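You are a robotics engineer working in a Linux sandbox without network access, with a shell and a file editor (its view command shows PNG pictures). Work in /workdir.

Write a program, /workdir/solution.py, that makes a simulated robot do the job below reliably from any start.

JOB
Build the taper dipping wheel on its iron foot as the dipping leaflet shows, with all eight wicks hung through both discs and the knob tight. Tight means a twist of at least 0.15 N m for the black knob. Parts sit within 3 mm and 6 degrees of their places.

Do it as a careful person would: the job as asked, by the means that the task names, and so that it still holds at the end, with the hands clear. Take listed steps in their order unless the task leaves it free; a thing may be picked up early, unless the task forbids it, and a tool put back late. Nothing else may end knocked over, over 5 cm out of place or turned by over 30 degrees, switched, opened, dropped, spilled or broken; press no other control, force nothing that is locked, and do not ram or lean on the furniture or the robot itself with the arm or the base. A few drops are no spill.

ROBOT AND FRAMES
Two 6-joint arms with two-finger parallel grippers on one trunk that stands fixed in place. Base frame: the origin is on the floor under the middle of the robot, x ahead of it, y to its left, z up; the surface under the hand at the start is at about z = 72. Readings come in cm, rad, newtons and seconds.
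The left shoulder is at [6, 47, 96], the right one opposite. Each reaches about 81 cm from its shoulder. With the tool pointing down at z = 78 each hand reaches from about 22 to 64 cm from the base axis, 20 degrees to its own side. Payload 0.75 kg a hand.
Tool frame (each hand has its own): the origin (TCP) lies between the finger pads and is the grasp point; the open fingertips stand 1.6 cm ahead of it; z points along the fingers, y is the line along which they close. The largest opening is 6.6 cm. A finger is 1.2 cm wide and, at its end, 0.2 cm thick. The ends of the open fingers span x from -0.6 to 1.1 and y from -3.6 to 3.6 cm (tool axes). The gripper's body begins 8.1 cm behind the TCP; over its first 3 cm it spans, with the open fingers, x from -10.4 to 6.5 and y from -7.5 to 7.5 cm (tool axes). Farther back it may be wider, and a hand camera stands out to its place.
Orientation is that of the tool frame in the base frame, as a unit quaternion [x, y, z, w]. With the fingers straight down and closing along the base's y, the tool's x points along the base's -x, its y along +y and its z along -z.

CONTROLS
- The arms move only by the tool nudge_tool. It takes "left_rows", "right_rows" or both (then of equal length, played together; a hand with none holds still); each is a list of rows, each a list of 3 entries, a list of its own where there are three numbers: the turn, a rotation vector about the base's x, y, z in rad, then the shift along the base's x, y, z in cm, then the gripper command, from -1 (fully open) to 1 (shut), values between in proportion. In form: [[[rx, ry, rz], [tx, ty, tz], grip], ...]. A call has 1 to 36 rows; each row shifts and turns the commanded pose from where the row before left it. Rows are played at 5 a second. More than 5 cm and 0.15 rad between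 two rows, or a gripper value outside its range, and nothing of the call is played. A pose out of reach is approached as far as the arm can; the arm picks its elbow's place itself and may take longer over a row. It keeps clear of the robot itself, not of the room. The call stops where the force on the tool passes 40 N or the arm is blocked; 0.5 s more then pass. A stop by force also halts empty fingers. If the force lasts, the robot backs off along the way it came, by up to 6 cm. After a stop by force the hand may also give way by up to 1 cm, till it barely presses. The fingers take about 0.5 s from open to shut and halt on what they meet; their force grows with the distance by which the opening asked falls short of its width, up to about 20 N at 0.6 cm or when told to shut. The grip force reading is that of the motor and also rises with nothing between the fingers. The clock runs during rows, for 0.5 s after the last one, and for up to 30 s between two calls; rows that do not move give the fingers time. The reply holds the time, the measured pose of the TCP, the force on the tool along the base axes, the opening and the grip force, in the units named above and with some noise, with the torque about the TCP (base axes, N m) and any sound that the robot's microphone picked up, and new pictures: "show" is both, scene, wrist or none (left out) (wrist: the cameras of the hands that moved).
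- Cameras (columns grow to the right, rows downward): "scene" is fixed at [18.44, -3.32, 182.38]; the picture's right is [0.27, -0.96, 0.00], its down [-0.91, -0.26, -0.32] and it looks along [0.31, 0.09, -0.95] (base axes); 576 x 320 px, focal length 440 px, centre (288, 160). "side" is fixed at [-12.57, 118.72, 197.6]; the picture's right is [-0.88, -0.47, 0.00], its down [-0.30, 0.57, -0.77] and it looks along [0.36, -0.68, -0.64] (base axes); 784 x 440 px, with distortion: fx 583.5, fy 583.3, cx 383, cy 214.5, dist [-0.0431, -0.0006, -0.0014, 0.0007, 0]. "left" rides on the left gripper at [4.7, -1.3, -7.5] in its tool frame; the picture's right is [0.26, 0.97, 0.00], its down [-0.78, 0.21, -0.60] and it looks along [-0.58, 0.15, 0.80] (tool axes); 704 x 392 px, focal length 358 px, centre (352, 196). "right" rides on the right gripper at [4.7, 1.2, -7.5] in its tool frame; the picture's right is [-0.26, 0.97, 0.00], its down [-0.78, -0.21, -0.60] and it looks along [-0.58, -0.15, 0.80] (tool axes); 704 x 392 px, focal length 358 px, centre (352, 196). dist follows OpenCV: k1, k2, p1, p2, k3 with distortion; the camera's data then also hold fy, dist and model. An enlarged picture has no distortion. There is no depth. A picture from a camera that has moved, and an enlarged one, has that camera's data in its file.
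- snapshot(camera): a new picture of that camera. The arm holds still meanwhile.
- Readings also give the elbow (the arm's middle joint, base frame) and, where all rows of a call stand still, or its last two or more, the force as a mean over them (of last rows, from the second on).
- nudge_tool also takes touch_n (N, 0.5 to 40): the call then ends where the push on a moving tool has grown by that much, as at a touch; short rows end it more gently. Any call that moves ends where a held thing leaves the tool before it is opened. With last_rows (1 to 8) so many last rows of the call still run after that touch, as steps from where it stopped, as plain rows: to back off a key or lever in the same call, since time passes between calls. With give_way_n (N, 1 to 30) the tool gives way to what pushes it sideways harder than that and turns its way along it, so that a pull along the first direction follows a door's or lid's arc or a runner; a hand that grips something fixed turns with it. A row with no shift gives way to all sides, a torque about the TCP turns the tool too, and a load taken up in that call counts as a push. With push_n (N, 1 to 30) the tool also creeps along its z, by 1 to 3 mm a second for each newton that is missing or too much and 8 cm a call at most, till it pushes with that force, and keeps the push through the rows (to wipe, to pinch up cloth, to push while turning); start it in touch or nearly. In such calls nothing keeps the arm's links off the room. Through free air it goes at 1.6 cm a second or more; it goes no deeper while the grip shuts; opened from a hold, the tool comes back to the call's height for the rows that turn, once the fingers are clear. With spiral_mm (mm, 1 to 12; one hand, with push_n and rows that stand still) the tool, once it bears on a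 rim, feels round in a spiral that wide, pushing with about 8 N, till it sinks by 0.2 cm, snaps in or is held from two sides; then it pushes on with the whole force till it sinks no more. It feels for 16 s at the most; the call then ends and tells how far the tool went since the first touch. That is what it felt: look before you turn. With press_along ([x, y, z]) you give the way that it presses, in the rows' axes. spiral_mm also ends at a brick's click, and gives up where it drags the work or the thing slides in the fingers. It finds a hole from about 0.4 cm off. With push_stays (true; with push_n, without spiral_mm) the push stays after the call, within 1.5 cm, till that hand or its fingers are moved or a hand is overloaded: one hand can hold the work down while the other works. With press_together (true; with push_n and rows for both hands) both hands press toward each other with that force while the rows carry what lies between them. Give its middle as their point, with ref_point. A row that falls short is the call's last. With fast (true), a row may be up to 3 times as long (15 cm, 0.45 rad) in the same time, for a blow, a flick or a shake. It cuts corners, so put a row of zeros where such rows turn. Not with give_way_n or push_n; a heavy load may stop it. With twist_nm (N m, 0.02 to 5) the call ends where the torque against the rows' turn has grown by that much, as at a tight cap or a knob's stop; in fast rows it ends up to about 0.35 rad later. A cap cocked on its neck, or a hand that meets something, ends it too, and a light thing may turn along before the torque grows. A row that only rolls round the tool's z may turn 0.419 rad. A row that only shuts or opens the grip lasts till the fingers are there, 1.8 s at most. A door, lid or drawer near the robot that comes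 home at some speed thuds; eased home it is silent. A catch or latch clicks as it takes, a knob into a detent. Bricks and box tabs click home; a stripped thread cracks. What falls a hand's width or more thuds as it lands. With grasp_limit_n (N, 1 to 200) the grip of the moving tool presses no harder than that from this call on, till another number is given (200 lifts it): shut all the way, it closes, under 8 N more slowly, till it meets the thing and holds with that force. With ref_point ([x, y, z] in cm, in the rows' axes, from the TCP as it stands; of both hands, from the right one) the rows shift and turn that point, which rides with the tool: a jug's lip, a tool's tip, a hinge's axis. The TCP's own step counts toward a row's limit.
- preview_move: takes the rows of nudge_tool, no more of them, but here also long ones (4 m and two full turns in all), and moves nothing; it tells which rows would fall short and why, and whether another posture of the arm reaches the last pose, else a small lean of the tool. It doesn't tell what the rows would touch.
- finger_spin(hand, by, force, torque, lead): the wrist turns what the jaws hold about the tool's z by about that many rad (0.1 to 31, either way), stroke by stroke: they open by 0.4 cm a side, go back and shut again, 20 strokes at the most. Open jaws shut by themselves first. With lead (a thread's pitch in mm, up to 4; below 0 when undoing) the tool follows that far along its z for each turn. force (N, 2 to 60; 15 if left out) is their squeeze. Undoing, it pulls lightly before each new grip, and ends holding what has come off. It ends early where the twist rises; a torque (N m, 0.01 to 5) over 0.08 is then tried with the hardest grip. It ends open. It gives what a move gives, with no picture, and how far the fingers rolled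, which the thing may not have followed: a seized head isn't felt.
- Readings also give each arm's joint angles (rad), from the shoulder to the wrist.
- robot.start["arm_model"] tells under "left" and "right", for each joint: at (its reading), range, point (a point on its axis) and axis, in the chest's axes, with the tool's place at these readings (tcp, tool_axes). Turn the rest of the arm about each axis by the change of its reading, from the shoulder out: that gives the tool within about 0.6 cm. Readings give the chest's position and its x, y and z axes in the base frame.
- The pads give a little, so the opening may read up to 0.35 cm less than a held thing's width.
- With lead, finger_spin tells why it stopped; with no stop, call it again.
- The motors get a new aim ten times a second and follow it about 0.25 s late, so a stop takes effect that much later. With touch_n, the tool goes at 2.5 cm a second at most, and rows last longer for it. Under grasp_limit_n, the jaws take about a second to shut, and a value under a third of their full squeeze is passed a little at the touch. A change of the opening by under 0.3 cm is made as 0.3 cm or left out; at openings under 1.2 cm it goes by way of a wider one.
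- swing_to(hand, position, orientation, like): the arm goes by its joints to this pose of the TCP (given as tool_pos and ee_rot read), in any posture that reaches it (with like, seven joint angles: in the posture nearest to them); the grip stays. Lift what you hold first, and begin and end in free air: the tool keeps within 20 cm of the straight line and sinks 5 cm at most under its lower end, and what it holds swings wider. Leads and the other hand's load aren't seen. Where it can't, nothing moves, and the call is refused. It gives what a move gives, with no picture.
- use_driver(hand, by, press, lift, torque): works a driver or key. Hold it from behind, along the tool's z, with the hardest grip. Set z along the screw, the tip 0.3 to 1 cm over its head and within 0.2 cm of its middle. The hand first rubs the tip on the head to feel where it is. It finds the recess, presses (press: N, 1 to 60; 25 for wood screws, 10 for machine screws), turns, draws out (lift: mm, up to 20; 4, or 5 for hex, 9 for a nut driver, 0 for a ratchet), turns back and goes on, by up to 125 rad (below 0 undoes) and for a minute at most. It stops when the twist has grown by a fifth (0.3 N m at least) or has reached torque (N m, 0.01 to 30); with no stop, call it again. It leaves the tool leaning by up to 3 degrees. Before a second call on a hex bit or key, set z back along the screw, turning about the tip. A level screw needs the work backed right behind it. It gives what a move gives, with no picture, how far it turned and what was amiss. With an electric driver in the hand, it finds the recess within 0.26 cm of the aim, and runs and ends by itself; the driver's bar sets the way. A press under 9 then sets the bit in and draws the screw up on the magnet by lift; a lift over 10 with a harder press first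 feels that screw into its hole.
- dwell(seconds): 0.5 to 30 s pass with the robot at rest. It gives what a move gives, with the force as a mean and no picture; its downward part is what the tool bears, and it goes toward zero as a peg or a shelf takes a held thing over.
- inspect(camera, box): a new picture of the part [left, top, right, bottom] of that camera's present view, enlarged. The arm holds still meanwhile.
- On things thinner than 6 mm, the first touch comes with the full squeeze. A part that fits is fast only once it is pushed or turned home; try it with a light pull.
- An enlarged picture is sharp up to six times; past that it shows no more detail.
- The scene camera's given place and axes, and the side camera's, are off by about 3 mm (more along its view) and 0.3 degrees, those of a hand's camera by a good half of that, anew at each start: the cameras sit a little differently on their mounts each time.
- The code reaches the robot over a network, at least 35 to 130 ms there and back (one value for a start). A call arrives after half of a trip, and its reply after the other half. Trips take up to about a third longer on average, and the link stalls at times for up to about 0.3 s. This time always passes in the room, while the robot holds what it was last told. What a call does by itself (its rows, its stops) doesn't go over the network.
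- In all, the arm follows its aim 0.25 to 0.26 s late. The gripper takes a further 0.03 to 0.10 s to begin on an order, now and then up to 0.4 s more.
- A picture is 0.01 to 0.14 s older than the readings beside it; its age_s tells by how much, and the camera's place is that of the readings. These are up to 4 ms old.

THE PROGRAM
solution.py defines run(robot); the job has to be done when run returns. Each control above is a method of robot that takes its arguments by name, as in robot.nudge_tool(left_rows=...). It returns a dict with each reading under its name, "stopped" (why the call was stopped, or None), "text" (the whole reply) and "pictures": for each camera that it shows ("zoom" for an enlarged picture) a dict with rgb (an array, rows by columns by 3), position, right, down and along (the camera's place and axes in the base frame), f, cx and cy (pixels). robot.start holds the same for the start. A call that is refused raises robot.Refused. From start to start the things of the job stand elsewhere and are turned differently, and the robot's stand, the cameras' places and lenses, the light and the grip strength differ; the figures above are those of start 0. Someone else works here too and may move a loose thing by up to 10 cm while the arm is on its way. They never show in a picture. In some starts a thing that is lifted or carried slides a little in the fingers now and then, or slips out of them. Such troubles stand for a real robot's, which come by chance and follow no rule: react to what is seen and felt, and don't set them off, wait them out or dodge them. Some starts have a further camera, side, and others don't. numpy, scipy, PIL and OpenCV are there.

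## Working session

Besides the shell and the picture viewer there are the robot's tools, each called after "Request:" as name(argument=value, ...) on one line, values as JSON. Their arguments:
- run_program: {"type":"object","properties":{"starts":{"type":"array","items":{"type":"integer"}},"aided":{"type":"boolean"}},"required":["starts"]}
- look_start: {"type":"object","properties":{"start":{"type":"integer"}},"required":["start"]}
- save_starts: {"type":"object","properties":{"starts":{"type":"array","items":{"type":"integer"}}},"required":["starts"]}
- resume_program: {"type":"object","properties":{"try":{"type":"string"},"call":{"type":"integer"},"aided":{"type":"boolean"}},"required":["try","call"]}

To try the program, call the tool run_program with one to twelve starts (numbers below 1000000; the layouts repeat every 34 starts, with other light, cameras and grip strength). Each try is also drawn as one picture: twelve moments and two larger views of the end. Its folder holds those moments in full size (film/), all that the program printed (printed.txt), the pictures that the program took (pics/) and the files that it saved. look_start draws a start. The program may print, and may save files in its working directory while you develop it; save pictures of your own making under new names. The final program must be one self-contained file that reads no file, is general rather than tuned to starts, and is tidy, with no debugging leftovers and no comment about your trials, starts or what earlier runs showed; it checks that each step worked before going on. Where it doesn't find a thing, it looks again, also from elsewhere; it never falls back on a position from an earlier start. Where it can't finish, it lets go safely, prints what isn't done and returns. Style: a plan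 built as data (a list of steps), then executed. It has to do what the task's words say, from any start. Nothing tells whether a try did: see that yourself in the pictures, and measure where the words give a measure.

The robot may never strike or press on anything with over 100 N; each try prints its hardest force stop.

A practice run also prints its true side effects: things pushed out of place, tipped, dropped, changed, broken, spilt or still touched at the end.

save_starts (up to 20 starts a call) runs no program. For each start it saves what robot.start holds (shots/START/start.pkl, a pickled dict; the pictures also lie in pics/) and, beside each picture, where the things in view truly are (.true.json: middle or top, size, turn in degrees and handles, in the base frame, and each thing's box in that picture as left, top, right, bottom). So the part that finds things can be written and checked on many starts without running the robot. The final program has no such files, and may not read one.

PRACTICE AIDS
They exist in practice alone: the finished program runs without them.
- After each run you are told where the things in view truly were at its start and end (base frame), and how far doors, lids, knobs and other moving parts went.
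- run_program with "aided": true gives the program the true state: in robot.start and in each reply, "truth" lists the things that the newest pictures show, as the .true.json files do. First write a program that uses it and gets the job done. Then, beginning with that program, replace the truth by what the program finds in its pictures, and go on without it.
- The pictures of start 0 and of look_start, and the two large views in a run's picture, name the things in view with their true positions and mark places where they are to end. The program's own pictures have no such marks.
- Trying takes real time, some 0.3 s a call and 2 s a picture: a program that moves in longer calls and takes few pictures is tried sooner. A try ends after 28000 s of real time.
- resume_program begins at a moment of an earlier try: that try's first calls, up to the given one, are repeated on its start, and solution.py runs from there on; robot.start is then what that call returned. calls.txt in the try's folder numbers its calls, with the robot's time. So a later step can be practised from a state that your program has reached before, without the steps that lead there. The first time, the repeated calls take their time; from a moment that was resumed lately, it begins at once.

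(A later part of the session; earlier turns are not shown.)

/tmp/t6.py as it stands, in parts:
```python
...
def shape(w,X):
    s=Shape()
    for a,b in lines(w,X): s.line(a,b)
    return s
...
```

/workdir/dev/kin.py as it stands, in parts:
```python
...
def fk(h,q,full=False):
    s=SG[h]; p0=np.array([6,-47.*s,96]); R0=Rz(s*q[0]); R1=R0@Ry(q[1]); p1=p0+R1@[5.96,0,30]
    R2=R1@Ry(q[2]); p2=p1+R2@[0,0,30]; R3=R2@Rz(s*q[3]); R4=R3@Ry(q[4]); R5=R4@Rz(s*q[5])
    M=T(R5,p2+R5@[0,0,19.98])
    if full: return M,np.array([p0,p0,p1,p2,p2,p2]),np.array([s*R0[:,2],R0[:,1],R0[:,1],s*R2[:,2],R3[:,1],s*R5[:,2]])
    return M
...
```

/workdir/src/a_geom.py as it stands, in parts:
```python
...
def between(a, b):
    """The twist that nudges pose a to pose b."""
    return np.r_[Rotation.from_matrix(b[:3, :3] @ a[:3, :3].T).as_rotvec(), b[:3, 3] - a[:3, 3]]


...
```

```bash
cd /workdir && cat src/c_parts.py src/d_fit.py
```

```text
# ---------------------------------------------------------------- the parts
# Each part's frame has its origin at its lower end and z along its axis.

TABLE, MAT = 72.0, 0.6
BORE, HUB, HOLE_CIRCLE = 0.73, 1.5, 4.5
FOOT_PLATE, FOOT_TOP = 1.45, 3.45
POST_HALF, COLLAR_TOP, POST_SHOULDER, POST_TOP = 0.7, 3.0, 13.4, 14.5
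WICK_SHANK, WICK_LENGTH, WICK_HEAD = 9.0, 10.5, 0.74
RACK_TOP, RACK_POST = 10.85, (-6.0, 5.0)
RACK_HOLES = [(x, y) for x in (3.0, 8.0) for y in (-7.5, -2.5, 2.5, 7.5)]


def disc_shape(radius, plate, height, holes):
    shape = Shape(Drum(radius, 0, plate), Drum(HUB, plate, height))
    shape.ring(radius, 0, worth=0.7, fine=plate < 0.4)
    shape.ring(radius, plate)
    shape.ring(HUB, height, worth=0.7)
    shape.ring(HUB, plate, worth=0.4)
    shape.flank(HUB, plate, height)
    shape.square(BORE, height, worth=1.5)
    for angle in np.arange(holes) * np.pi / 4:
        centre = HOLE_CIRCLE * np.cos(angle), HOLE_CIRCLE * np.sin(angle)
        shape.ring(0.45, plate - 0.12, centre, mouth=plate)
        shape.ring(0.57, plate, centre, worth=0.4, fine=True)
    return shape


def foot_shape():
    boss = (-1.7, 1.7)
    shape = Shape(Drum(7, 0, 1.0), Drum(6.55, 1.0, FOOT_PLATE), box(boss, boss, (FOOT_PLATE, FOOT_TOP)))
    shape.ring(7, 0, worth=0.2)
    shape.shoulder(7, FOOT_PLATE, 0.45)
    shape.flank(7, 0, 1.0)
    shape.square(1.7, FOOT_TOP)
    shape.square(1.7, FOOT_PLATE)
    shape.uprights(boss, boss, (FOOT_PLATE, FOOT_TOP))
    shape.square(0.85, FOOT_TOP, worth=0.6, fine=True)
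    shape.square(BORE, FOOT_TOP - 0.12, mouth=FOOT_TOP)
    return shape


def sleeve_shape(bore=True):
    shape = Shape(Drum(1.4, 0, 4.6))
    shape.flank(1.4, 0, 4.6)
    for z in (0, 4.6):
        shape.ring(1.4, z)
    if bore:
        shape.square(BORE, 4.6, worth=1.5)
    return shape


def post_shape():
    side = (-POST_HALF, POST_HALF)
    shape = Shape(Drum(1.4, 2.4, COLLAR_TOP), box(side, side, (0, 13.2)), Drum(0.26, 13.2, POST_TOP))
    shape.ring(1.4, 2.4, worth=0.7)
    shape.ring(1.4, COLLAR_TOP)
    shape.flank(1.4, 2.4, COLLAR_TOP)
    shape.uprights(side, side, (COLLAR_TOP, 13.2))
    shape.uprights(side, side, (0.2, 2.4))
    shape.square(POST_HALF, COLLAR_TOP, worth=0.5)
    shape.square(POST_HALF, 13.2)
    shape.square(0.55, POST_SHOULDER, worth=0.5, fine=True)
    shape.flank(0.26, POST_SHOULDER, POST_TOP - 0.1)
    shape.ring(0.2, POST_TOP, fine=True)
    return shape


def wick_shape():
    shape = Shape(Drum(WICK_HEAD, WICK_SHANK, 10.25), Drum(0.3, 0.4, WICK_SHANK))
    shape.flank(WICK_HEAD, WICK_SHANK + 0.1, 10.2)
    shape.ring(WICK_HEAD, WICK_SHANK + 0.04, worth=0.6)
    shape.shoulder(WICK_HEAD, 10.4, 0.25, worth=0.4)
    shape.flank(0.3, 1.35, WICK_SHANK)
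    shape.ring(0.3, 1.34, fine=True)
    shape.flank(0.32, 0.5, 1.3)
    shape.flank(0.05, 0, 0.47, 0.32, worth=2.0)
    return shape


def knob_shape(lobes=True):
    shape = Shape(Drum(1.55, 1.5, 2.9), Drum(1.1, 0, 1.5))
    shape.ring(1.1, 0, worth=0.7)
    shape.flank(1.1, 0, 1.5)
    shape.flank(1.66, 1.5, 2.9, worth=0.5)
    for z, worth in ((1.5, 0.6), (2.92, 1.0)):
        if lobes:
            corners = [((1.69, 1.56)[k % 2] * np.cos(k * np.pi / 12),
                        (1.69, 1.56)[k % 2] * np.sin(k * np.pi / 12), z) for k in range(24)]
            for k in range(24):
                shape.line(corners[k - 1], corners[k], worth=worth)
        else:
            shape.ring(1.63, z, worth=worth)
    return shape


def rack_shape():
    board, shelf = ((-10.5, 10.5), (-11, 11)), ((1.0, 10.0), (-10.5, 10.5))
    holder = [(c - 1.71, c + 1.71) for c in RACK_POST]
    under = RACK_TOP - 0.6
    shape = Shape(box(*board, (0, MAT)), box(*shelf, (under, RACK_TOP)), box(*holder, (MAT, 2.6)),
                  box(shelf[0], (9.72, 10.5), (MAT, under)), box(shelf[0], (-10.5, -9.72), (MAT, under)))
    shape.outline(*board, 0, worth=0.3)
    shape.outline(*board, MAT - 0.04, worth=0.7)
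    shape.outline(*shelf, RACK_TOP)
    shape.outline(*shelf, under)
    shape.uprights(shelf[0], (-10.5, -9.72, 9.72, 10.5), (MAT, under))
    shape.outline(*holder, 2.6)
    shape.outline(*holder, MAT, worth=0.4)
    shape.uprights(*holder, (MAT, 2.6))
    return shape


FOOT, RACK, POST, WICK = foot_shape(), rack_shape(), post_shape(), wick_shape()
RED, BLUE, WHITE = disc_shape(5.6, 0.6, 2.0, 8), disc_shape(5.6, 0.6, 2.2, 8), disc_shape(4.6, 0.3, 1.7, 0)
SLEEVE, KNOB = sleeve_shape(), knob_shape()


# ---------------------------------------------------------------- fitting shapes to pictures

@dataclass(eq=False)
class Body:
    """A shape at a pose.  With a covariance, a fit may move it."""
    shape: Shape
    pose: np.ndarray
    cov: np.ndarray = None
    margin: float = 0.08


class View:
    """One picture.  Its `mount` is the body whose pose is the camera's."""

    def __init__(self, picture, mount, screens=()):
        self.rgb = cv2.GaussianBlur(np.asarray(picture["rgb"], np.float32)[..., :3], (0, 0), 0.8)
        self.f, self.centre = picture["f"], np.array([picture["cx"], picture["cy"]]) - 0.5
        self.size = np.array(self.rgb.shape[1::-1])
        self.mount = mount
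        self.screens = list(screens)

    @property
    def eye(self):
        return self.mount.pose[:3, 3]

    def project(self, points):
        local = carry(inverse(self.mount.pose), points)
        depth = np.maximum(local[..., 2], 0.5)
        return local[..., :2] / depth[..., None] * self.f + self.centre, depth

    def rays(self, pixels):
        flat = (np.asarray(pixels, float) - self.centre) / self.f
        return np.concatenate([flat, np.ones(flat.shape[:-1] + (1,))], -1) @ self.mount.pose[:3, :3].T

    def on_level(self, pixels, z):
        rays = self.rays(pixels)
        return self.eye + rays * ((z - self.eye[2]) / np.minimum(rays[..., 2:], -1e-3))

    def inside(self, pixels, border=3):
        return ((pixels > border) & (pixels < self.size - 1 - border)).all(-1)

    def sample(self, pixels):
        grid = pixels.astype(np.float32).reshape(len(pixels), -1, 2)
        return cv2.remap(self.rgb, grid, None, cv2.INTER_LINEAR,
                         borderMode=cv2.BORDER_REPLICATE).reshape(pixels.shape[:-1] + (3,))

    def clear(self, points, others=()):
        """Which points are hidden neither by the other bodies nor by the camera's own hand."""
        seen = np.ones(len(points), bool)
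        for body, frame in [(b, b.pose) for b in others] + [(b, self.mount.pose @ b.pose) for b in self.screens]:
            back = inverse(frame)
            eye, local = carry(back, self.eye), carry(back, points)
            for solid in body.shape.solids:
                seen &= ~solid.hides(eye, local, body.margin)
        return seen


class Trace:
    """The edge points of a body that one view shows."""

    def __init__(self, view, body, others=(), pitch=5.0):
        self.view, self.body = view, body
        eye = carry(inverse(body.pose), view.eye)
        step = 2 ** (np.round(2 * np.log2(pitch * np.linalg.norm(eye) / view.f)) / 2)
        rows = body.shape.edges(eye, step)
        self.rows = rows[view.inside(view.project(carry(body.pose, rows[:, :3]))[0])]
        self.rows = self.rows[view.clear(carry(body.pose, self.rows[:, [0, 1, 6]]),
                                         [b for b in others if b is not body])]
        self.worth, self.step = self.rows[:, 7], step
        self.update()
        along = self.tangents / (np.linalg.norm(self.tangents, axis=1, keepdims=True) + 1e-9)
        self.normals = along @ [[0, 1], [-1, 0]]
        self.along, self.origin = along, self.pixels

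    def update(self):
        self.points = carry(self.body.pose, self.rows[:, :3])
        self.pixels, self.depth = self.view.project(self.points)
        ahead = self.points + 0.01 * self.rows[:, 3:6] @ self.body.pose[:3, :3].T
        self.tangents = self.view.project(ahead)[0] - self.pixels

    def search(self, reach):
        """Finds the colour steps across each edge point, within reach (cm)."""
        half = int(np.clip(reach * self.view.f / np.median(self.depth), 4, 70)) + 2
        offsets = np.arange(-half, half + 1)
        across = self.origin[:, None] + offsets[:, None] * self.normals[:, None]
        profile = sum(self.view.sample(across + k * self.along[:, None]) for k in (-1.5, 0, 1.5)) / 3
        slope = np.linalg.norm(profile[:, 2:] - profile[:, :-2], axis=2) / 2
        slope *= np.sqrt(110 / (profile[:, 1:-1].mean(2) + 25))
        before, peak, after = slope[:, :-2], slope[:, 1:-1], slope[:, 2:]
        found = (peak > before) & (peak >= after) & self.view.inside(across[:, 2:-2], 1)
        self.offsets = offsets[2:-2] + np.clip(
            0.5 * (before - after) / np.minimum(before - 2 * peak + after, -1e-6), -0.5, 0.5)
        self.strength = found * peak ** 3 / (peak ** 3 + EDGE_STEP ** 3)

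    def match(self, blur):
        """Each point's offset to its likeliest step (px), its weight and the width of the match."""
        moved = ((self.pixels - self.origin) * self.normals).sum(1)
        width = np.hypot(blur * self.view.f / self.depth, 0.6)
        miss = self.offsets - moved[:, None]
        likely = self.strength * np.exp(-0.5 * (miss / width[:, None]) ** 2)
        best = likely.argmax(1), 
        index = np.arange(len(miss)), best[0]
        return miss[index], likely[index], width

    def gradient(self):
        """How each point moves across its edge (px) when it is shifted in the base frame."""
        axes = self.view.mount.pose[:3, :3]
        flat = (self.pixels - self.view.centre) / self.view.f
        local = np.c_[self.normals, -(self.normals * flat).sum(1)]
        return local @ axes.T * (self.view.f / self.depth)[:, None]


EDGE_STEP = 2.5


def fit(views, bodies, reach, others=(), pitch=5.0):
    """Moves the bodies and mounts that have a covariance till the shapes lie on the pictures' edges.

    Returns, for each body, the share of its edge points that lie on an edge and their number, and the
    information that the pictures hold about the twist of each thing moved.
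    """
    free = [b for b in dict.fromkeys(list(bodies) + [v.mount for v in views]) if b.cov is not None]
    slots = {b: slice(6 * k, 6 * k + 6) for k, b in enumerate(free)}
    priors = {b: (b.pose.copy(), np.linalg.inv(b.cov + 1e-12 * np.eye(6))) for b in free}
    everything = list(dict.fromkeys(list(bodies) + list(others)))
    blur, blurs = reach / 2, []
    while blur > 0.012:
        blurs.append(blur)
        blur *= 0.45
    for blur in blurs + [0.008]:
        traces = [t for t in (Trace(v, b, everything, pitch) for v in views for b in bodies) if len(t.rows) > 3]
        for trace in traces:
            trace.search(3 * blur)
        for _ in range(4):
            seen, pull = np.zeros((6 * len(free),) * 2), np.zeros(6 * len(free))
            for trace in traces:
                trace.update()
                miss, weight, width = trace.match(blur)
                weight = weight * trace.worth / width ** 2
                gradient = trace.gradient()
                rows = np.zeros((len(miss), len(pull)))
                for body, sign in ((trace.body, 1), (trace.view.mount, -1)):
                    if body in slots:
                        lever = trace.points - body.pose[:3, 3]
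                        rows[:, slots[body]] = sign * np.c_[np.cross(lever, gradient), gradient]
                seen += rows.T @ (rows * weight[:, None])
                pull += rows.T @ (weight * miss)
            if not free:
                break
            total = seen.copy()
            for body, (start, information) in priors.items():
                total[slots[body], slots[body]] += information
                pull[slots[body]] -= information @ between(start, body.pose)
            step = np.linalg.solve(total, pull)
            for body in free:
                body.pose = nudged(body.pose, step[slots[body]])
    result = Outcome()
    for body in bodies:
        own = [t for t in traces if t.body is body]
        for trace in own:
            trace.update()
        worth = sum(t.worth.sum() for t in own)
        result.share[body] = sum(t.match(0.015)[1] @ t.worth for t in own) / max(worth, 1e-6)
        result.count[body] = worth
    if free:
        doubt = np.linalg.inv(total)
        for body in free:
            result.seen[body] = seen[slots[body], slots[body]]
            result.cov[body] = doubt[slots[body], slots[body]]
    result.traces = traces  # DEV
    return result


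@dataclass
class Outcome:
    share: dict = field(default_factory=dict)
    count: dict = field(default_factory=dict)
    seen: dict = field(default_factory=dict)
    cov: dict = field(default_factory=dict)


def best_shift(view, body, reach, others=(), grain=0.12):
    """Slides a body's outline over a picture.  Returns the best score and the shift (cm) that gives it."""
    trace = Trace(view, body, others, pitch=7.0)
    if len(trace.rows) < 8:
        return 0.0, np.zeros(3)
    depth = np.median(trace.depth)
    cell = max(1.0, 2 ** (np.round(2 * np.log2(grain * view.f / depth)) / 2))
    strength = edge_maps(view, cell)
    half = int(reach * view.f / depth / cell) + 1
    bins = np.round(np.arctan2(trace.normals[:, 1], trace.normals[:, 0]) / np.pi * 8).astype(int) % 8
    spots = np.round((trace.pixels + 0.5) / cell - 0.5).astype(int)
    padded = np.pad(strength, ((0, 0), (half + 1, half + 1), (half + 1, half + 1)), constant_values=0.1)
    score = np.zeros((2 * half + 1,) * 2, np.float32)
    for k, (u, v), worth in zip(bins, spots + 1, trace.worth):
        score += worth * padded[k, v:v + 2 * half + 1, u:u + 2 * half + 1]
    grid = np.arange(-half, half + 1) / half
    score *= (1 - 0.1 * (grid ** 2 + grid[:, None] ** 2)) / trace.worth.sum()
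    v, u = np.unravel_index(score.argmax(), score.shape)
    return float(score[v, u]), view.mount.pose[:3, :2] @ [u - half, v - half] * cell * depth / view.f


def edge_maps(view, cell):
    """For eight directions, how surely an edge runs through each cell of the picture."""
    maps = view.__dict__.setdefault("maps", {})
    if cell not in maps:
        small = cv2.resize(view.rgb, None, fx=1 / cell, fy=1 / cell, interpolation=cv2.INTER_AREA)
        gain = np.sqrt(110 / (small.mean(2, keepdims=True) + 25)) / 8
        dx, dy = cv2.Sobel(small, -1, 1, 0) * gain, cv2.Sobel(small, -1, 0, 1) * gain
        xx, xy, yy = (dx * dx).sum(2), (dx * dy).sum(2), (dy * dy).sum(2)
        layers = []
        for a in np.arange(8) * np.pi / 8:
            power = xx * np.cos(a) ** 2 + 2 * xy * np.cos(a) * np.sin(a) + yy * np.sin(a) ** 2
            layers.append(power / (power + (1.6 * EDGE_STEP) ** 2) * (power / (xx + yy + 1e-6)) ** 3)
        maps[cell] = np.array(layers, np.float32)
    return maps[cell]
```

```bash
cd /workdir && cat dev/lib.py dev/kin.py dev/dims.py solution.py; ls dev runs
```

```text
import glob,pickle,sys,os
for _f in sorted(glob.glob('/workdir/src/*.py')):
    exec(compile(open(_f).read(),_f,'exec'),globals())
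np.set_printoptions(precision=3,suppress=True,linewidth=200)
def campose(p): 
    U,_,V=np.linalg.svd(np.array([p['right'],p['down'],p['along']]).T); return pose(U@V,p['position'])
def draw(view,bodies,others=(),k=1,path=None,crop=None):
    im=cv2.resize(np.clip(view.rgb,0,255).astype(np.uint8)[...,::-1],None,fx=k,fy=k,interpolation=cv2.INTER_CUBIC).copy()
    for b in bodies:
        t=Trace(view,b,list(bodies)+list(others))
        if len(t.rows)<4: continue
        t.search(0.05); w=t.match(0.015)[1]
        for (u,v),ww in zip(t.pixels,w):
            cv2.circle(im,(int(((u+.5)*k-.5)*16),int(((v+.5)*k-.5)*16)),12,(0,255,0) if ww>.3 else (255,0,255),-1,cv2.LINE_AA,4)
    if crop is not None: im=im[int(crop[1]*k):int(crop[3]*k),int(crop[0]*k):int(crop[2]*k)]
    if path: cv2.imwrite(path,im)
    return im
def grid(ims,cols,path,w=704):
    h=int(w*392/704); out=[]
    for im in ims:
        s=min(w/im.shape[1],h/im.shape[0]); im=cv2.resize(im,None,fx=s,fy=s,interpolation=cv2.INTER_AREA if s<1 else cv2.INTER_CUBIC)
        c=np.zeros((h,w,3),np.uint8); c[:min(h,im.shape[0]),:min(w,im.shape[1])]=im[:h,:w]; out.append(c)
    while len(out)%cols: out.append(out[0]*0)
    cv2.imwrite(path,np.vstack([np.hstack(out[i:i+cols]) for i in range(0,len(out),cols)]))
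import numpy as np
from scipy.spatial.transform import Rotation as Rot
def Rz(a): c,s=np.cos(a),np.sin(a); return np.array([[c,-s,0],[s,c,0],[0,0,1.]])
def Ry(a): c,s=np.cos(a),np.sin(a); return np.array([[c,0,s],[0,1,0],[-s,0,c]])
def Rx(a): c,s=np.cos(a),np.sin(a); return np.array([[1,0,0],[0,c,-s],[0,s,c]])
def T(R=None,p=None):
    M=np.eye(4)
    if R is not None: M[:3,:3]=R
    if p is not None: M[:3,3]=p
    return M
SG={'left':-1,'right':1}
def fk(h,q,full=False):
    s=SG[h]; p0=np.array([6,-47.*s,96]); R0=Rz(s*q[0]); R1=R0@Ry(q[1]); p1=p0+R1@[5.96,0,30]
    R2=R1@Ry(q[2]); p2=p1+R2@[0,0,30]; R3=R2@Rz(s*q[3]); R4=R3@Ry(q[4]); R5=R4@Rz(s*q[5])
    M=T(R5,p2+R5@[0,0,19.98])
    if full: return M,np.array([p0,p0,p1,p2,p2,p2]),np.array([s*R0[:,2],R0[:,1],R0[:,1],s*R2[:,2],R3[:,1],s*R5[:,2]])
    return M
def ik(h,M):
    s=SG[h]; w=M[:3,3]-19.98*M[:3,2]-[6,-47.*s,96]
    a=np.arctan2(w[1],w[0]); r=np.hypot(w[0],w[1]); d=np.linalg.norm(w); L=np.hypot(5.96,30); off=np.arctan2(5.96,30)
    c=(d*d-L*L-900)/(60*L)
    e=np.arccos(np.clip(c,-1,1))
    q1=np.arctan2(r,w[2])-np.arctan2(30*np.sin(e),L+30*np.cos(e))-off; q2=e+off
    W=(Rz(a)@Ry(q1+q2)).T@M[:3,:3]
    return np.array([s*a,q1,q2,s*np.arctan2(W[1,2],W[0,2]),np.arccos(np.clip(W[2,2],-1,1)),s*np.arctan2(W[2,1],-W[2,0])])
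def tool(p,lean=0,head=0,flip=0):
    return T(Rz(np.radians(head))@Ry(np.radians(180-lean))@Rz(np.pi*flip),p)
def readT(r,h): return T(Rot.from_quat(r[h+'_ee_rot']).as_matrix(),r[h+'_tool_pos'])
def readq(r,h): return np.delete(r[h+'_joint angles'],2)
class Drv:
    def __init__(s,robot):
        s.robot=robot; s.cmd={h:readT(robot.start,h) for h in SG}; s.log=[]; s.g={h:-1 for h in SG}
    def go(s,h,M,show='none',still=2,step=2.5,**kw):
        M0=s.cmd[h]; rv=Rot.from_matrix(M[:3,:3]@M0[:3,:3].T).as_rotvec(); d=M[:3,3]-M0[:3,3]
        n=int(max(1,np.ceil(np.linalg.norm(d)/step),np.ceil(np.linalg.norm(rv)/0.12)))
        rows=[[list(rv/n),list(d/n),s.g[h]]]*n+[[[0,0,0],[0,0,0],s.g[h]]]*still
        r=s.robot.nudge_tool(**{h+'_rows':rows},show=show,**kw); s.cmd[h]=M.copy()
        r['cmd']=M.copy(); r['hand']=h; s.log.append(r); return r
def camT(h):
    s=SG[h]; U,_,V=np.linalg.svd(np.array([[-.256*s,.967,0],[-.776,-.206*s,-.597],[-.576,-.153*s,.803]]).T)
    return T(U@V,[4.75,1.25*s,-7.5])
def aim(h,P,dist,elev,az,down=0.15):
    """camera looks at P from dist, elev deg above horizontal, viewing direction azimuth az; level camera"""
    C=camT(h); e,a=np.radians([elev,az]); d=np.array([np.cos(e)*np.cos(a),np.cos(e)*np.sin(a),-np.sin(e)])
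    l=np.array([-np.sin(a),np.cos(a),0]); R=np.array([l,np.cross(d,l),d]).T@Rx(np.arctan(down))
    return T(R,np.array(P)-dist*d)@np.linalg.inv(C)
def zoom(D,h,pic,P,rad):
    d=np.array(P)-pic['position']; z=d@pic['along']
    u=pic['cx']+pic['f']*(d@pic['right'])/z; v=pic['cy']+pic['f']*(d@pic['down'])/z
    r=min(pic['f']*rad/z,195); u=np.clip(u,r*1.79,704-r*1.79); v=np.clip(v,r,392-r)
    z=D.robot.inspect(camera=h,box=[int(b) for b in [u-r*1.79,v-r,u+r*1.79,v+r]]); return z['pictures']['zoom']
from lib import *
def allrows(shape,eye,step):
    s=shape.solids; shape.solids=[]; 
    rows=[shape.fixed_edges(step)]
    sv=(shape.rings,shape.lines,shape.cache); shape.rings,shape.lines,shape.cache=[],[],{}
    rows.append(shape.edges(eye,step)); shape.rings,shape.lines,shape.cache=sv; shape.solids=s
    return np.vstack(rows)
def fitdims(make,P,free,cases,blurs=(.15,.08,.04,.02,.012,.01),verbose=True):
    """cases: list of (views, body, others)"""
    for blur in blurs:
        sh=make(**P); shd=[make(**{**P,k:P[k]+1e-5}) for k in free]
        H=np.eye(len(free))/.3**2; g=np.zeros(len(free))
        for views,b,others in cases:
            b.shape=sh; fit(views,[b],max(2*blur,.03),others)
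            A=[];y=[]
            for v in views:
                t=Trace(v,b,others)
                if len(t.rows)<4: continue
                eye=carry(inverse(b.pose),v.eye); R0=allrows(sh,eye,t.step)
                from scipy.spatial import cKDTree
                idx=cKDTree(R0[:,:6]).query(t.rows[:,:6])[1]
                t.search(3*blur); miss,w,width=t.match(blur); G=t.gradient()
                cols=[]
                for s in shd:
                    R1=allrows(s,eye,t.step)
                    cols.append((((R1[idx,:3]-R0[idx,:3])/1e-5)@b.pose[:3,:3].T*G).sum(1) if R1.shape==R0.shape else 0*miss)
                W=np.sqrt(w*t.worth)/width
                A.append(np.c_[np.cross(t.points-b.pose[:3,3],G),G,np.array(cols).T]*W[:,None]); y.append(miss*W)
            if not A: continue
            A=np.vstack(A);y=np.concatenate(y); N=A.T@A; r=A.T@y
            N[:6,:6]+=np.linalg.inv(b.cov+1e-12*np.eye(6))
            K=N[6:,:6]@np.linalg.inv(N[:6,:6]); H+=N[6:,6:]-K@N[:6,6:]; g+=r[6:]-K@r[:6]
        d=np.linalg.solve(H,g)
        for k,x in zip(free,d): P[k]+=x
    sd=np.sqrt(np.diag(np.linalg.inv(H)))
    if verbose: print({k:(round(float(P[k]),3),round(float(s),3)) for k,s in zip(free,sd)})
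    for c in cases: c[1].shape=make(**P)
    return P
def own_fingers(h,width=6.6):
    # rough, in camera frame
    s=-1 if h=='left' else 1
    cam=pose(np.array([[-.256*s,.967,0],[-.776,-.206*s,-.597],[-.576,-.153*s,.803]]).T,[4.75,1.25*s,-7.5])
    out=[]
    for sg in(-1,1):
        y=width/2
        c=[(x,sg*yy,z) for x,yy,z in[(-.1,y,1.6),(1.1,y,1.6),(-.1,y+.25,1.6),(1.1,y+.25,1.6),(-1.7,y,-6),(2.3,y,-6),(-1.7,y+2.5,-6),(2.3,y+2.5,-6)]]
        out.append(Body(Shape(Block(c)),inverse(cam),margin=.15))
    return out
import sys,pickle,time; sys.path.insert(0,'/workdir/dev')
from kin import *
np.set_printoptions(precision=2,suppress=True,linewidth=200)
def run(robot):
    D=Drv(robot); out=[]
    tr={t['name']:t for t in robot.start['truth']}
    def C(n): return np.array(tr[n]['centre'])
    def view(h,name,P,rads,vs,zmin):
        for dist,el,az in vs:
            M=aim(h,P,dist,el,az); q=ik(h,M)
            if np.abs(fk(h,q)-M).max()>1e-3 or M[2,3]<zmin or q[2]>3.05: print('skip',name,dist,el,az,M[2,3],q); continue
            r=D.go(h,M,show='wrist',still=1); pic=r['pictures'][h]
            if r['stopped']: print(name,r['stopped'])
            out.append(dict(name=name,h=h,pics=[pic]+[zoom(D,h,pic,P+np.array([0,0,dz]),rad) for dz,rad in rads],r=r))
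    D.go('left',tool([35,45,100],10,0))
    for n in('red guide disc','blue wick disc','white keeper disc'):
        view('right',n,C(n),[(0,5)],[(22,65,20),(24,35,35),(24,40,-15)],78.5)
    view('right','wooden sleeve',C('wooden sleeve'),[(0,3.6)],[(20,65,0),(22,35,25),(22,35,-20)],78.5)
    view('right','iron foot',C('iron foot'),[(0,6.5),(1,2.8)],[(22,65,50),(26,30,70),(26,35,30)],78.5)
    D.go('right',tool([35,-25,95],10,20))
    view('left','knob',C('black knob'),[(0,2.8)],[(25,75,-20),(28,40,-65)],86)
    view('left','post',C('square post'),[(0,7.5),(5.5,2.8),(-5,3.5)],[(28,45,-20),(26,30,-55),(26,25,-5)],83)
    view('left','rack',C('wick rack board')+[5,0,3],[(0,7)],[(28,65,-20),(32,35,-35)],89)
    view('left','wick',np.array([tr['weighted wick']['centre'][0]-5,C('wick rack board')[1]-2.5,79]),[(0,6),(4,2.8)],[(26,18,-10),(24,25,-30)],81)
    # gripper seen by the other hand
    for lean,head,g in((0,0,-1),(0,-60,-1),(0,-90,0),(40,-20,0),(0,40,1)):
        D.g['left']=g; M=tool([33,14,98],lean,head); r0=D.go('left',M)
        for el,az in((12,75),):
            r=D.go('right',aim('right',M[:3,3]-4*M[:3,2],30,el,az,0.2),show='wrist'); pic=r['pictures']['right']
            out.append(dict(name='grip',h='right',pics=[pic,zoom(D,'right',pic,M[:3,3]-5*M[:3,2],9)],r=r))
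    for g in(-1,-.5,0,.5,1):
        D.g['left']=D.g['right']=g; 
        for h in SG:
            r=D.go(h,D.cmd[h],show='wrist',still=3); out.append(dict(name='own',h=h,pics=[r['pictures'][h]],r=r)); print(g,r[h+'_gripper_width'],r[h+'_grasp_force'])
    pickle.dump((robot.start,out),open('log.pkl','wb'))
dev:
__pycache__
calib.pkl
dims.py
kin.py
lib.py

runs:
002_start0
003_start0
004_start0
005_start0
005_start14
005_start4
006_start8
```

View /workdir/start0/pics/000_scene.png

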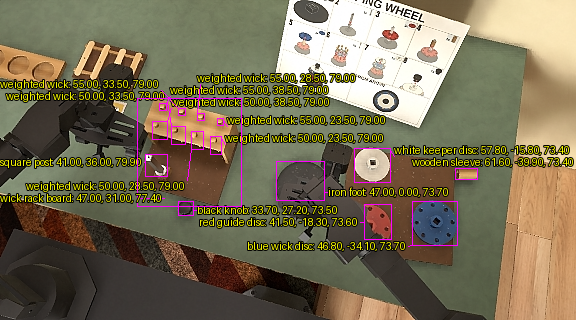

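View /workdir/start0/pics/000_side.png

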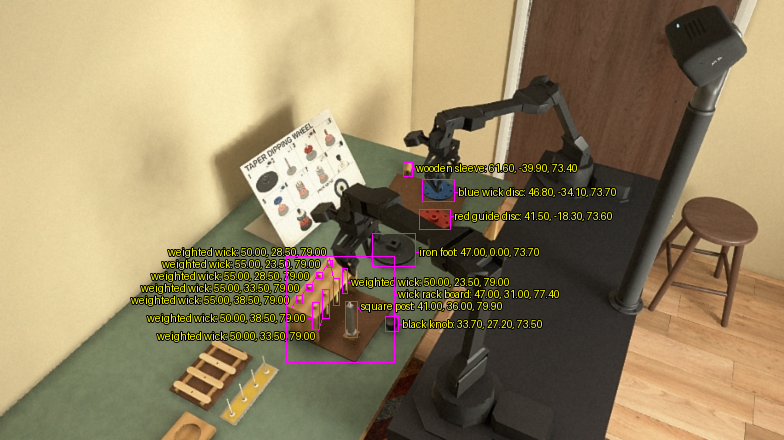

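```bash
cd /workdir && cat > dev/fitarm.py <<'EOF'
import sys; sys.path.insert(0,'/workdir/dev')
from lib import *
import kin
from scipy.optimize import least_squares
D=pickle.load(open('/workdir/dev/calib.pkl','rb'))
for s,L in D.items():
    print(s,len(L),[ (h,sum(1 for e in L if e['h']==h)) for h in('left','right')])
e=D[0][0]; print({k:(v if np.size(v)<20 else np.shape(v)) for k,v in e.items()})
for s,L in D.items():
  for e in L:
    M=kin.fk(e['h'],e['q'])
    sd=np.sqrt(np.diag(np.linalg.inv(e['info']+1e-6*np.eye(6))))
    d=between(e['cam'],e['true'])
    if s==0: print(e['h'][0],e['q'].round(2),(d[:3]/DEG).round(2),d[3:].round(2),'sd',(sd[:3]/DEG).round(2),sd[3:].round(2),np.round(e['share'],2), between(M,e['tool'])[3:].round(2))
EOF
python3 dev/fitarm.py
```

```text
0 39 [('left', 14), ('right', 25)]
4 39 [('left', 14), ('right', 25)]
14 39 [('left', 14), ('right', 25)]
{'h': 'right', 'q': array([ 0.84 ,  0.934,  0.637, -0.007,  1.639, -0.504]), 'tool': array([[-0.225, -0.973, -0.042, 43.72 ],
       [-0.972,  0.227, -0.056, -5.22 ],
       [ 0.064,  0.028, -0.998, 89.08 ],
       [ 0.   ,  0.   ,  0.   ,  1.   ]]), 'cam': array([[-0.884,  0.4  ,  0.243, 41.73 ],
       [ 0.468,  0.742,  0.48 , -9.13 ],
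       [ 0.012,  0.538, -0.843, 96.89 ],
       [ 0.   ,  0.   ,  0.   ,  1.   ]]), 'true': array([[-0.861,  0.426,  0.279, 41.787],
       [ 0.509,  0.74 ,  0.439, -8.87 ],
       [-0.02 ,  0.52 , -0.854, 96.621],
       [ 0.   ,  0.   ,  0.   ,  1.   ]]), 'info': (6, 6), 'share': np.float64(0.8098510158074482), 'cmd': array([[-0.227, -0.974, -0.014, 43.89 ],
       [-0.972,  0.227, -0.062, -5.2  ],
       [ 0.063,  0.   , -0.998, 88.931],
       [ 0.   ,  0.   ,  0.   ,  1.   ]])}
r [ 0.84  0.93  0.64 -0.01  1.64 -0.5 ] [-1.96 -0.97 -2.69] [ 0.06  0.26 -0.27] sd [0.04 0.08 0.02] [0.03 0.02 0.02] 0.81 [ 0.04 -0.05 -0.03]
r [ 0.75  0.72  1.23  0.16  1.09 -0.74] [-1.77  0.06 -1.76] [ 0.1   0.27 -0.31] sd [0.03 0.07 0.02] [0.02 0.01 0.02] 0.8 [-0.01 -0.01 -0.05]
r [ 0.93  0.51  1.38 -0.01  1.11  0.2 ] [-1.49 -0.77 -2.06] [ 0.31  0.17 -0.4 ] sd [0.03 0.07 0.03] [0.03 0.02 0.03] 0.85 [ 0.05 -0.01  0.07]
r [ 1.08  0.8   0.84 -0.13  1.43  1.09] [-1.24 -1.54 -2.55] [ 0.3  -0.01 -0.44] sd [0.02 0.05 0.02] [0.02 0.02 0.02] 0.82 [ 0.    0.   -0.03]
r [ 1.16  0.82  1.   -0.36  1.22  1.38] [-0.48 -1.8  -2.33] [ 0.41 -0.   -0.32] sd [0.02 0.04 0.03] [0.02 0.01 0.02] 0.82 [-0.04 -0.01 -0.  ]
r [0.72 0.32 1.75 0.02 1.13 0.05] [-2.03 -0.57 -1.79] [ 0.35  0.16 -0.3 ] sd [0.03 0.05 0.02] [0.02 0.02 0.02] 0.84 [ 0.01 -0.01  0.04]
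r [ 0.69  0.19  1.82  0.01  1.18 -0.23] [-2.04 -0.53 -1.9 ] [ 0.32  0.22 -0.26] sd [0.02 0.05 0.02] [0.02 0.02 0.02] 0.84 [-0.02  0.01  0.01]
r [ 0.79 -0.07  2.39 -0.1   0.48  0.26] [-0.88  0.09 -1.35] [ 0.41  0.21 -0.26] sd [0.03 0.04 0.03] [0.01 0.02 0.02] 0.85 [-0.03 -0.    0.  ]
r [ 0.57  0.18  1.9   0.06  1.06 -0.78] [-1.9   0.06 -1.72] [ 0.26  0.29 -0.18] sd [0.02 0.07 0.02] [0.03 0.01 0.02] 0.84 [0.03 0.01 0.06]
r [ 0.65  0.08  2.03  0.06  0.95 -0.3 ] [-1.71 -0.05 -1.69] [ 0.32  0.23 -0.22] sd [0.02 0.05 0.02] [0.02 0.01 0.02] 0.84 [0.01 0.03 0.05]
r [ 0.31  0.1   1.9   0.01  1.22 -0.31] [-2.07  0.24 -1.9 ] [ 0.36  0.26 -0.14] sd [0.09 0.15 0.04] [0.07 0.05 0.05] 0.81 [-0.01  0.01  0.01]
r [ 0.2   0.17  2.08  0.14  0.8  -0.73] [-1.26  0.9  -1.4 ] [ 0.29  0.39 -0.12] sd [0.06 0.1  0.03] [0.03 0.02 0.03] 0.85 [0.05 0.03 0.02]
r [ 0.42  0.19  2.   -0.02  0.89  0.49] [-1.6   0.08 -1.63] [ 0.38  0.08 -0.27] sd [0.08 0.12 0.05] [0.04 0.04 0.03] 0.89 [0.01 0.03 0.03]
r [0.39 0.29 1.79 0.06 1.12 0.67] [-2.2   0.13 -1.73] [ 0.3   0.08 -0.37] sd [0.11 0.16 0.06] [0.06 0.05 0.04] 0.85 [0.08 0.04 0.01]
r [ 0.3   0.2   1.97  0.03  0.99 -0.23] [-1.76  0.39 -1.6 ] [ 0.34  0.21 -0.16] sd [0.05 0.05 0.03] [0.02 0.02 0.02] 0.84 [-0.06  0.02 -0.03]
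r [ 0.71  0.18  2.12  0.03  0.63 -0.01] [-1.21  0.14 -1.38] [ 0.35  0.22 -0.25] sd [0.03 0.04 0.02] [0.01 0.01 0.01] 0.84 [ 0.02 -0.02  0.01]
r [0.82 0.27 1.73 0.02 1.16 0.76] [-1.93 -0.78 -1.91] [ 0.39  0.01 -0.4 ] sd [0.07 0.06 0.03] [0.02 0.04 0.03] 0.82 [ 0.04 -0.05 -0.04]
r [ 0.58  0.09  2.23  0.22  0.59 -0.56] [-1.1   0.77 -1.15] [ 0.27  0.3  -0.22] sd [0.02 0.04 0.02] [0.01 0.01 0.01] 0.82 [-0.01  0.01  0.04]
r [ 0.25  0.09  2.26  0.63  0.72 -1.59] [-0.74  1.73 -0.61] [ 0.06  0.52 -0.21] sd [0.02 0.05 0.02] [0.02 0.01 0.01] 0.74 [-0.   -0.04 -0.01]
r [ 0.46  0.22  1.83  0.11  1.09 -1.29] [-2.01  0.37 -1.7 ] [ 0.08  0.38 -0.13] sd [0.03 0.07 0.02] [0.03 0.01 0.02] 0.85 [-0.01  0.    0.01]
r [ 0.82  0.58  1.44  0.1   0.93 -0.33] [-1.36 -0.19 -1.69] [ 0.13  0.2  -0.39] sd [0.03 0.06 0.03] [0.02 0.01 0.02] 0.79 [0.   0.01 0.04]
r [ 0.61  0.52  1.64  0.5   0.78 -1.18] [-1.24  1.22 -0.83] [ 0.01  0.34 -0.35] sd [0.02 0.05 0.02] [0.02 0.01 0.02] 0.69 [-0.01  0.02  0.04]
r [ 0.71  0.56  1.41  0.22  1.01 -0.83] [-1.62  0.4  -1.57] [ 0.12  0.27 -0.35] sd [0.03 0.05 0.02] [0.02 0.01 0.02] 0.78 [0.   0.   0.04]
r [ 0.76  0.72  1.18  0.13  1.14 -0.7 ] [-1.82 -0.08 -1.87] [ 0.1   0.26 -0.27] sd [0.03 0.07 0.02] [0.03 0.01 0.02] 0.8 [-0.03  0.06  0.04]
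r [ 0.78  0.95  0.62  0.    1.61 -1.03] [-2.04 -0.48 -2.79] [ 0.01  0.27 -0.15] sd [0.06 0.09 0.03] [0.04 0.02 0.03] 0.83 [-0.03  0.01  0.03]
l [ 0.79  0.9   0.6  -0.04  1.7  -0.96] [-1.78  0.58 -1.7 ] [ 0.03 -0.05 -0.04] sd [0.04 0.06 0.02] [0.03 0.01 0.03] 0.78 [ 0.01  0.01 -0.03]
l [ 0.8   0.75  0.92  0.    1.51 -0.63] [-1.84  0.45 -1.39] [ 0.05 -0.07  0.03] sd [0.03 0.05 0.02] [0.02 0.01 0.03] 0.78 [-0.03 -0.03  0.01]
l [ 0.86  0.86  0.67 -0.01  1.69 -0.3 ] [-1.88  0.76 -1.61] [ 0.11 -0.    0.02] sd [0.03 0.06 0.02] [0.03 0.01 0.03] 0.75 [-0.    0.   -0.06]
l [0.95 0.9  0.61 0.01 1.67 0.59] [-1.78  0.65 -1.55] [-0.02  0.07  0.19] sd [0.03 0.05 0.02] [0.02 0.02 0.01] 0.8 [0.02 0.01 0.07]
l [ 0.85  0.82  0.82 -0.    1.58 -0.32] [-1.92  0.66 -1.47] [ 0.1  -0.01  0.01] sd [0.03 0.05 0.02] [0.03 0.01 0.02] 0.77 [-0.02  0.02 -0.03]
l [0.9  0.84 0.7  0.01 1.67 0.12] [-1.81  0.67 -1.59] [0.06 0.   0.08] sd [0.05 0.1  0.03] [0.04 0.03 0.03] 0.77 [ 0.04 -0.    0.03]
l [ 0.76  0.74  0.96  0.03  1.47 -0.78] [-1.79  0.31 -1.27] [ 0.05 -0.08  0.04] sd [0.03 0.05 0.02] [0.02 0.01 0.03] 0.76 [-0.01 -0.01  0.06]
l [0.94 0.88 0.62 0.02 1.68 0.48] [-1.83  0.72 -1.59] [0.03 0.09 0.16] sd [0.03 0.06 0.02] [0.03 0.02 0.02] 0.76 [ 0.03  0.01 -0.02]
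l [ 0.79  0.87  0.69 -0.03  1.66 -0.84] [-1.81  0.58 -1.57] [ 0.04 -0.09 -0.01] sd [0.03 0.05 0.02] [0.03 0.01 0.03] 0.78 [-0.02 -0.03 -0.02]
l [ 0.87  0.86  0.72  0.    1.66 -0.12] [-1.92  0.71 -1.51] [0.1  0.02 0.05] sd [0.02 0.07 0.02] [0.03 0.01 0.02] 0.79 [ 0.03  0.06 -0.02]
l [ 0.76  0.84  0.75  0.    1.59 -1.02] [-1.78  0.41 -1.49] [ 0.01 -0.06  0.03] sd [0.03 0.06 0.02] [0.03 0.01 0.03] 0.77 [-0.01 -0.02  0.01]
l [ 0.76  0.85  0.69 -0.01  1.64 -1.02] [-1.81  0.47 -1.6 ] [ 0.03 -0.06 -0.03] sd [0.04 0.06 0.02] [0.03 0.01 0.03] 0.77 [-0.07 -0.05 -0.01]
l [0.91 0.88 0.64 0.01 1.69 0.22] [-1.84  0.81 -1.58] [0.08 0.03 0.16] sd [0.05 0.11 0.03] [0.05 0.03 0.03] 0.75 [-0.01 -0.02 -0.01]
l [ 0.83  0.88  0.68 -0.02  1.67 -0.56] [-1.84  0.67 -1.58] [ 0.05 -0.06  0.01] sd [0.03 0.05 0.02] [0.02 0.01 0.02] 0.76 [0.02 0.01 0.02]
```

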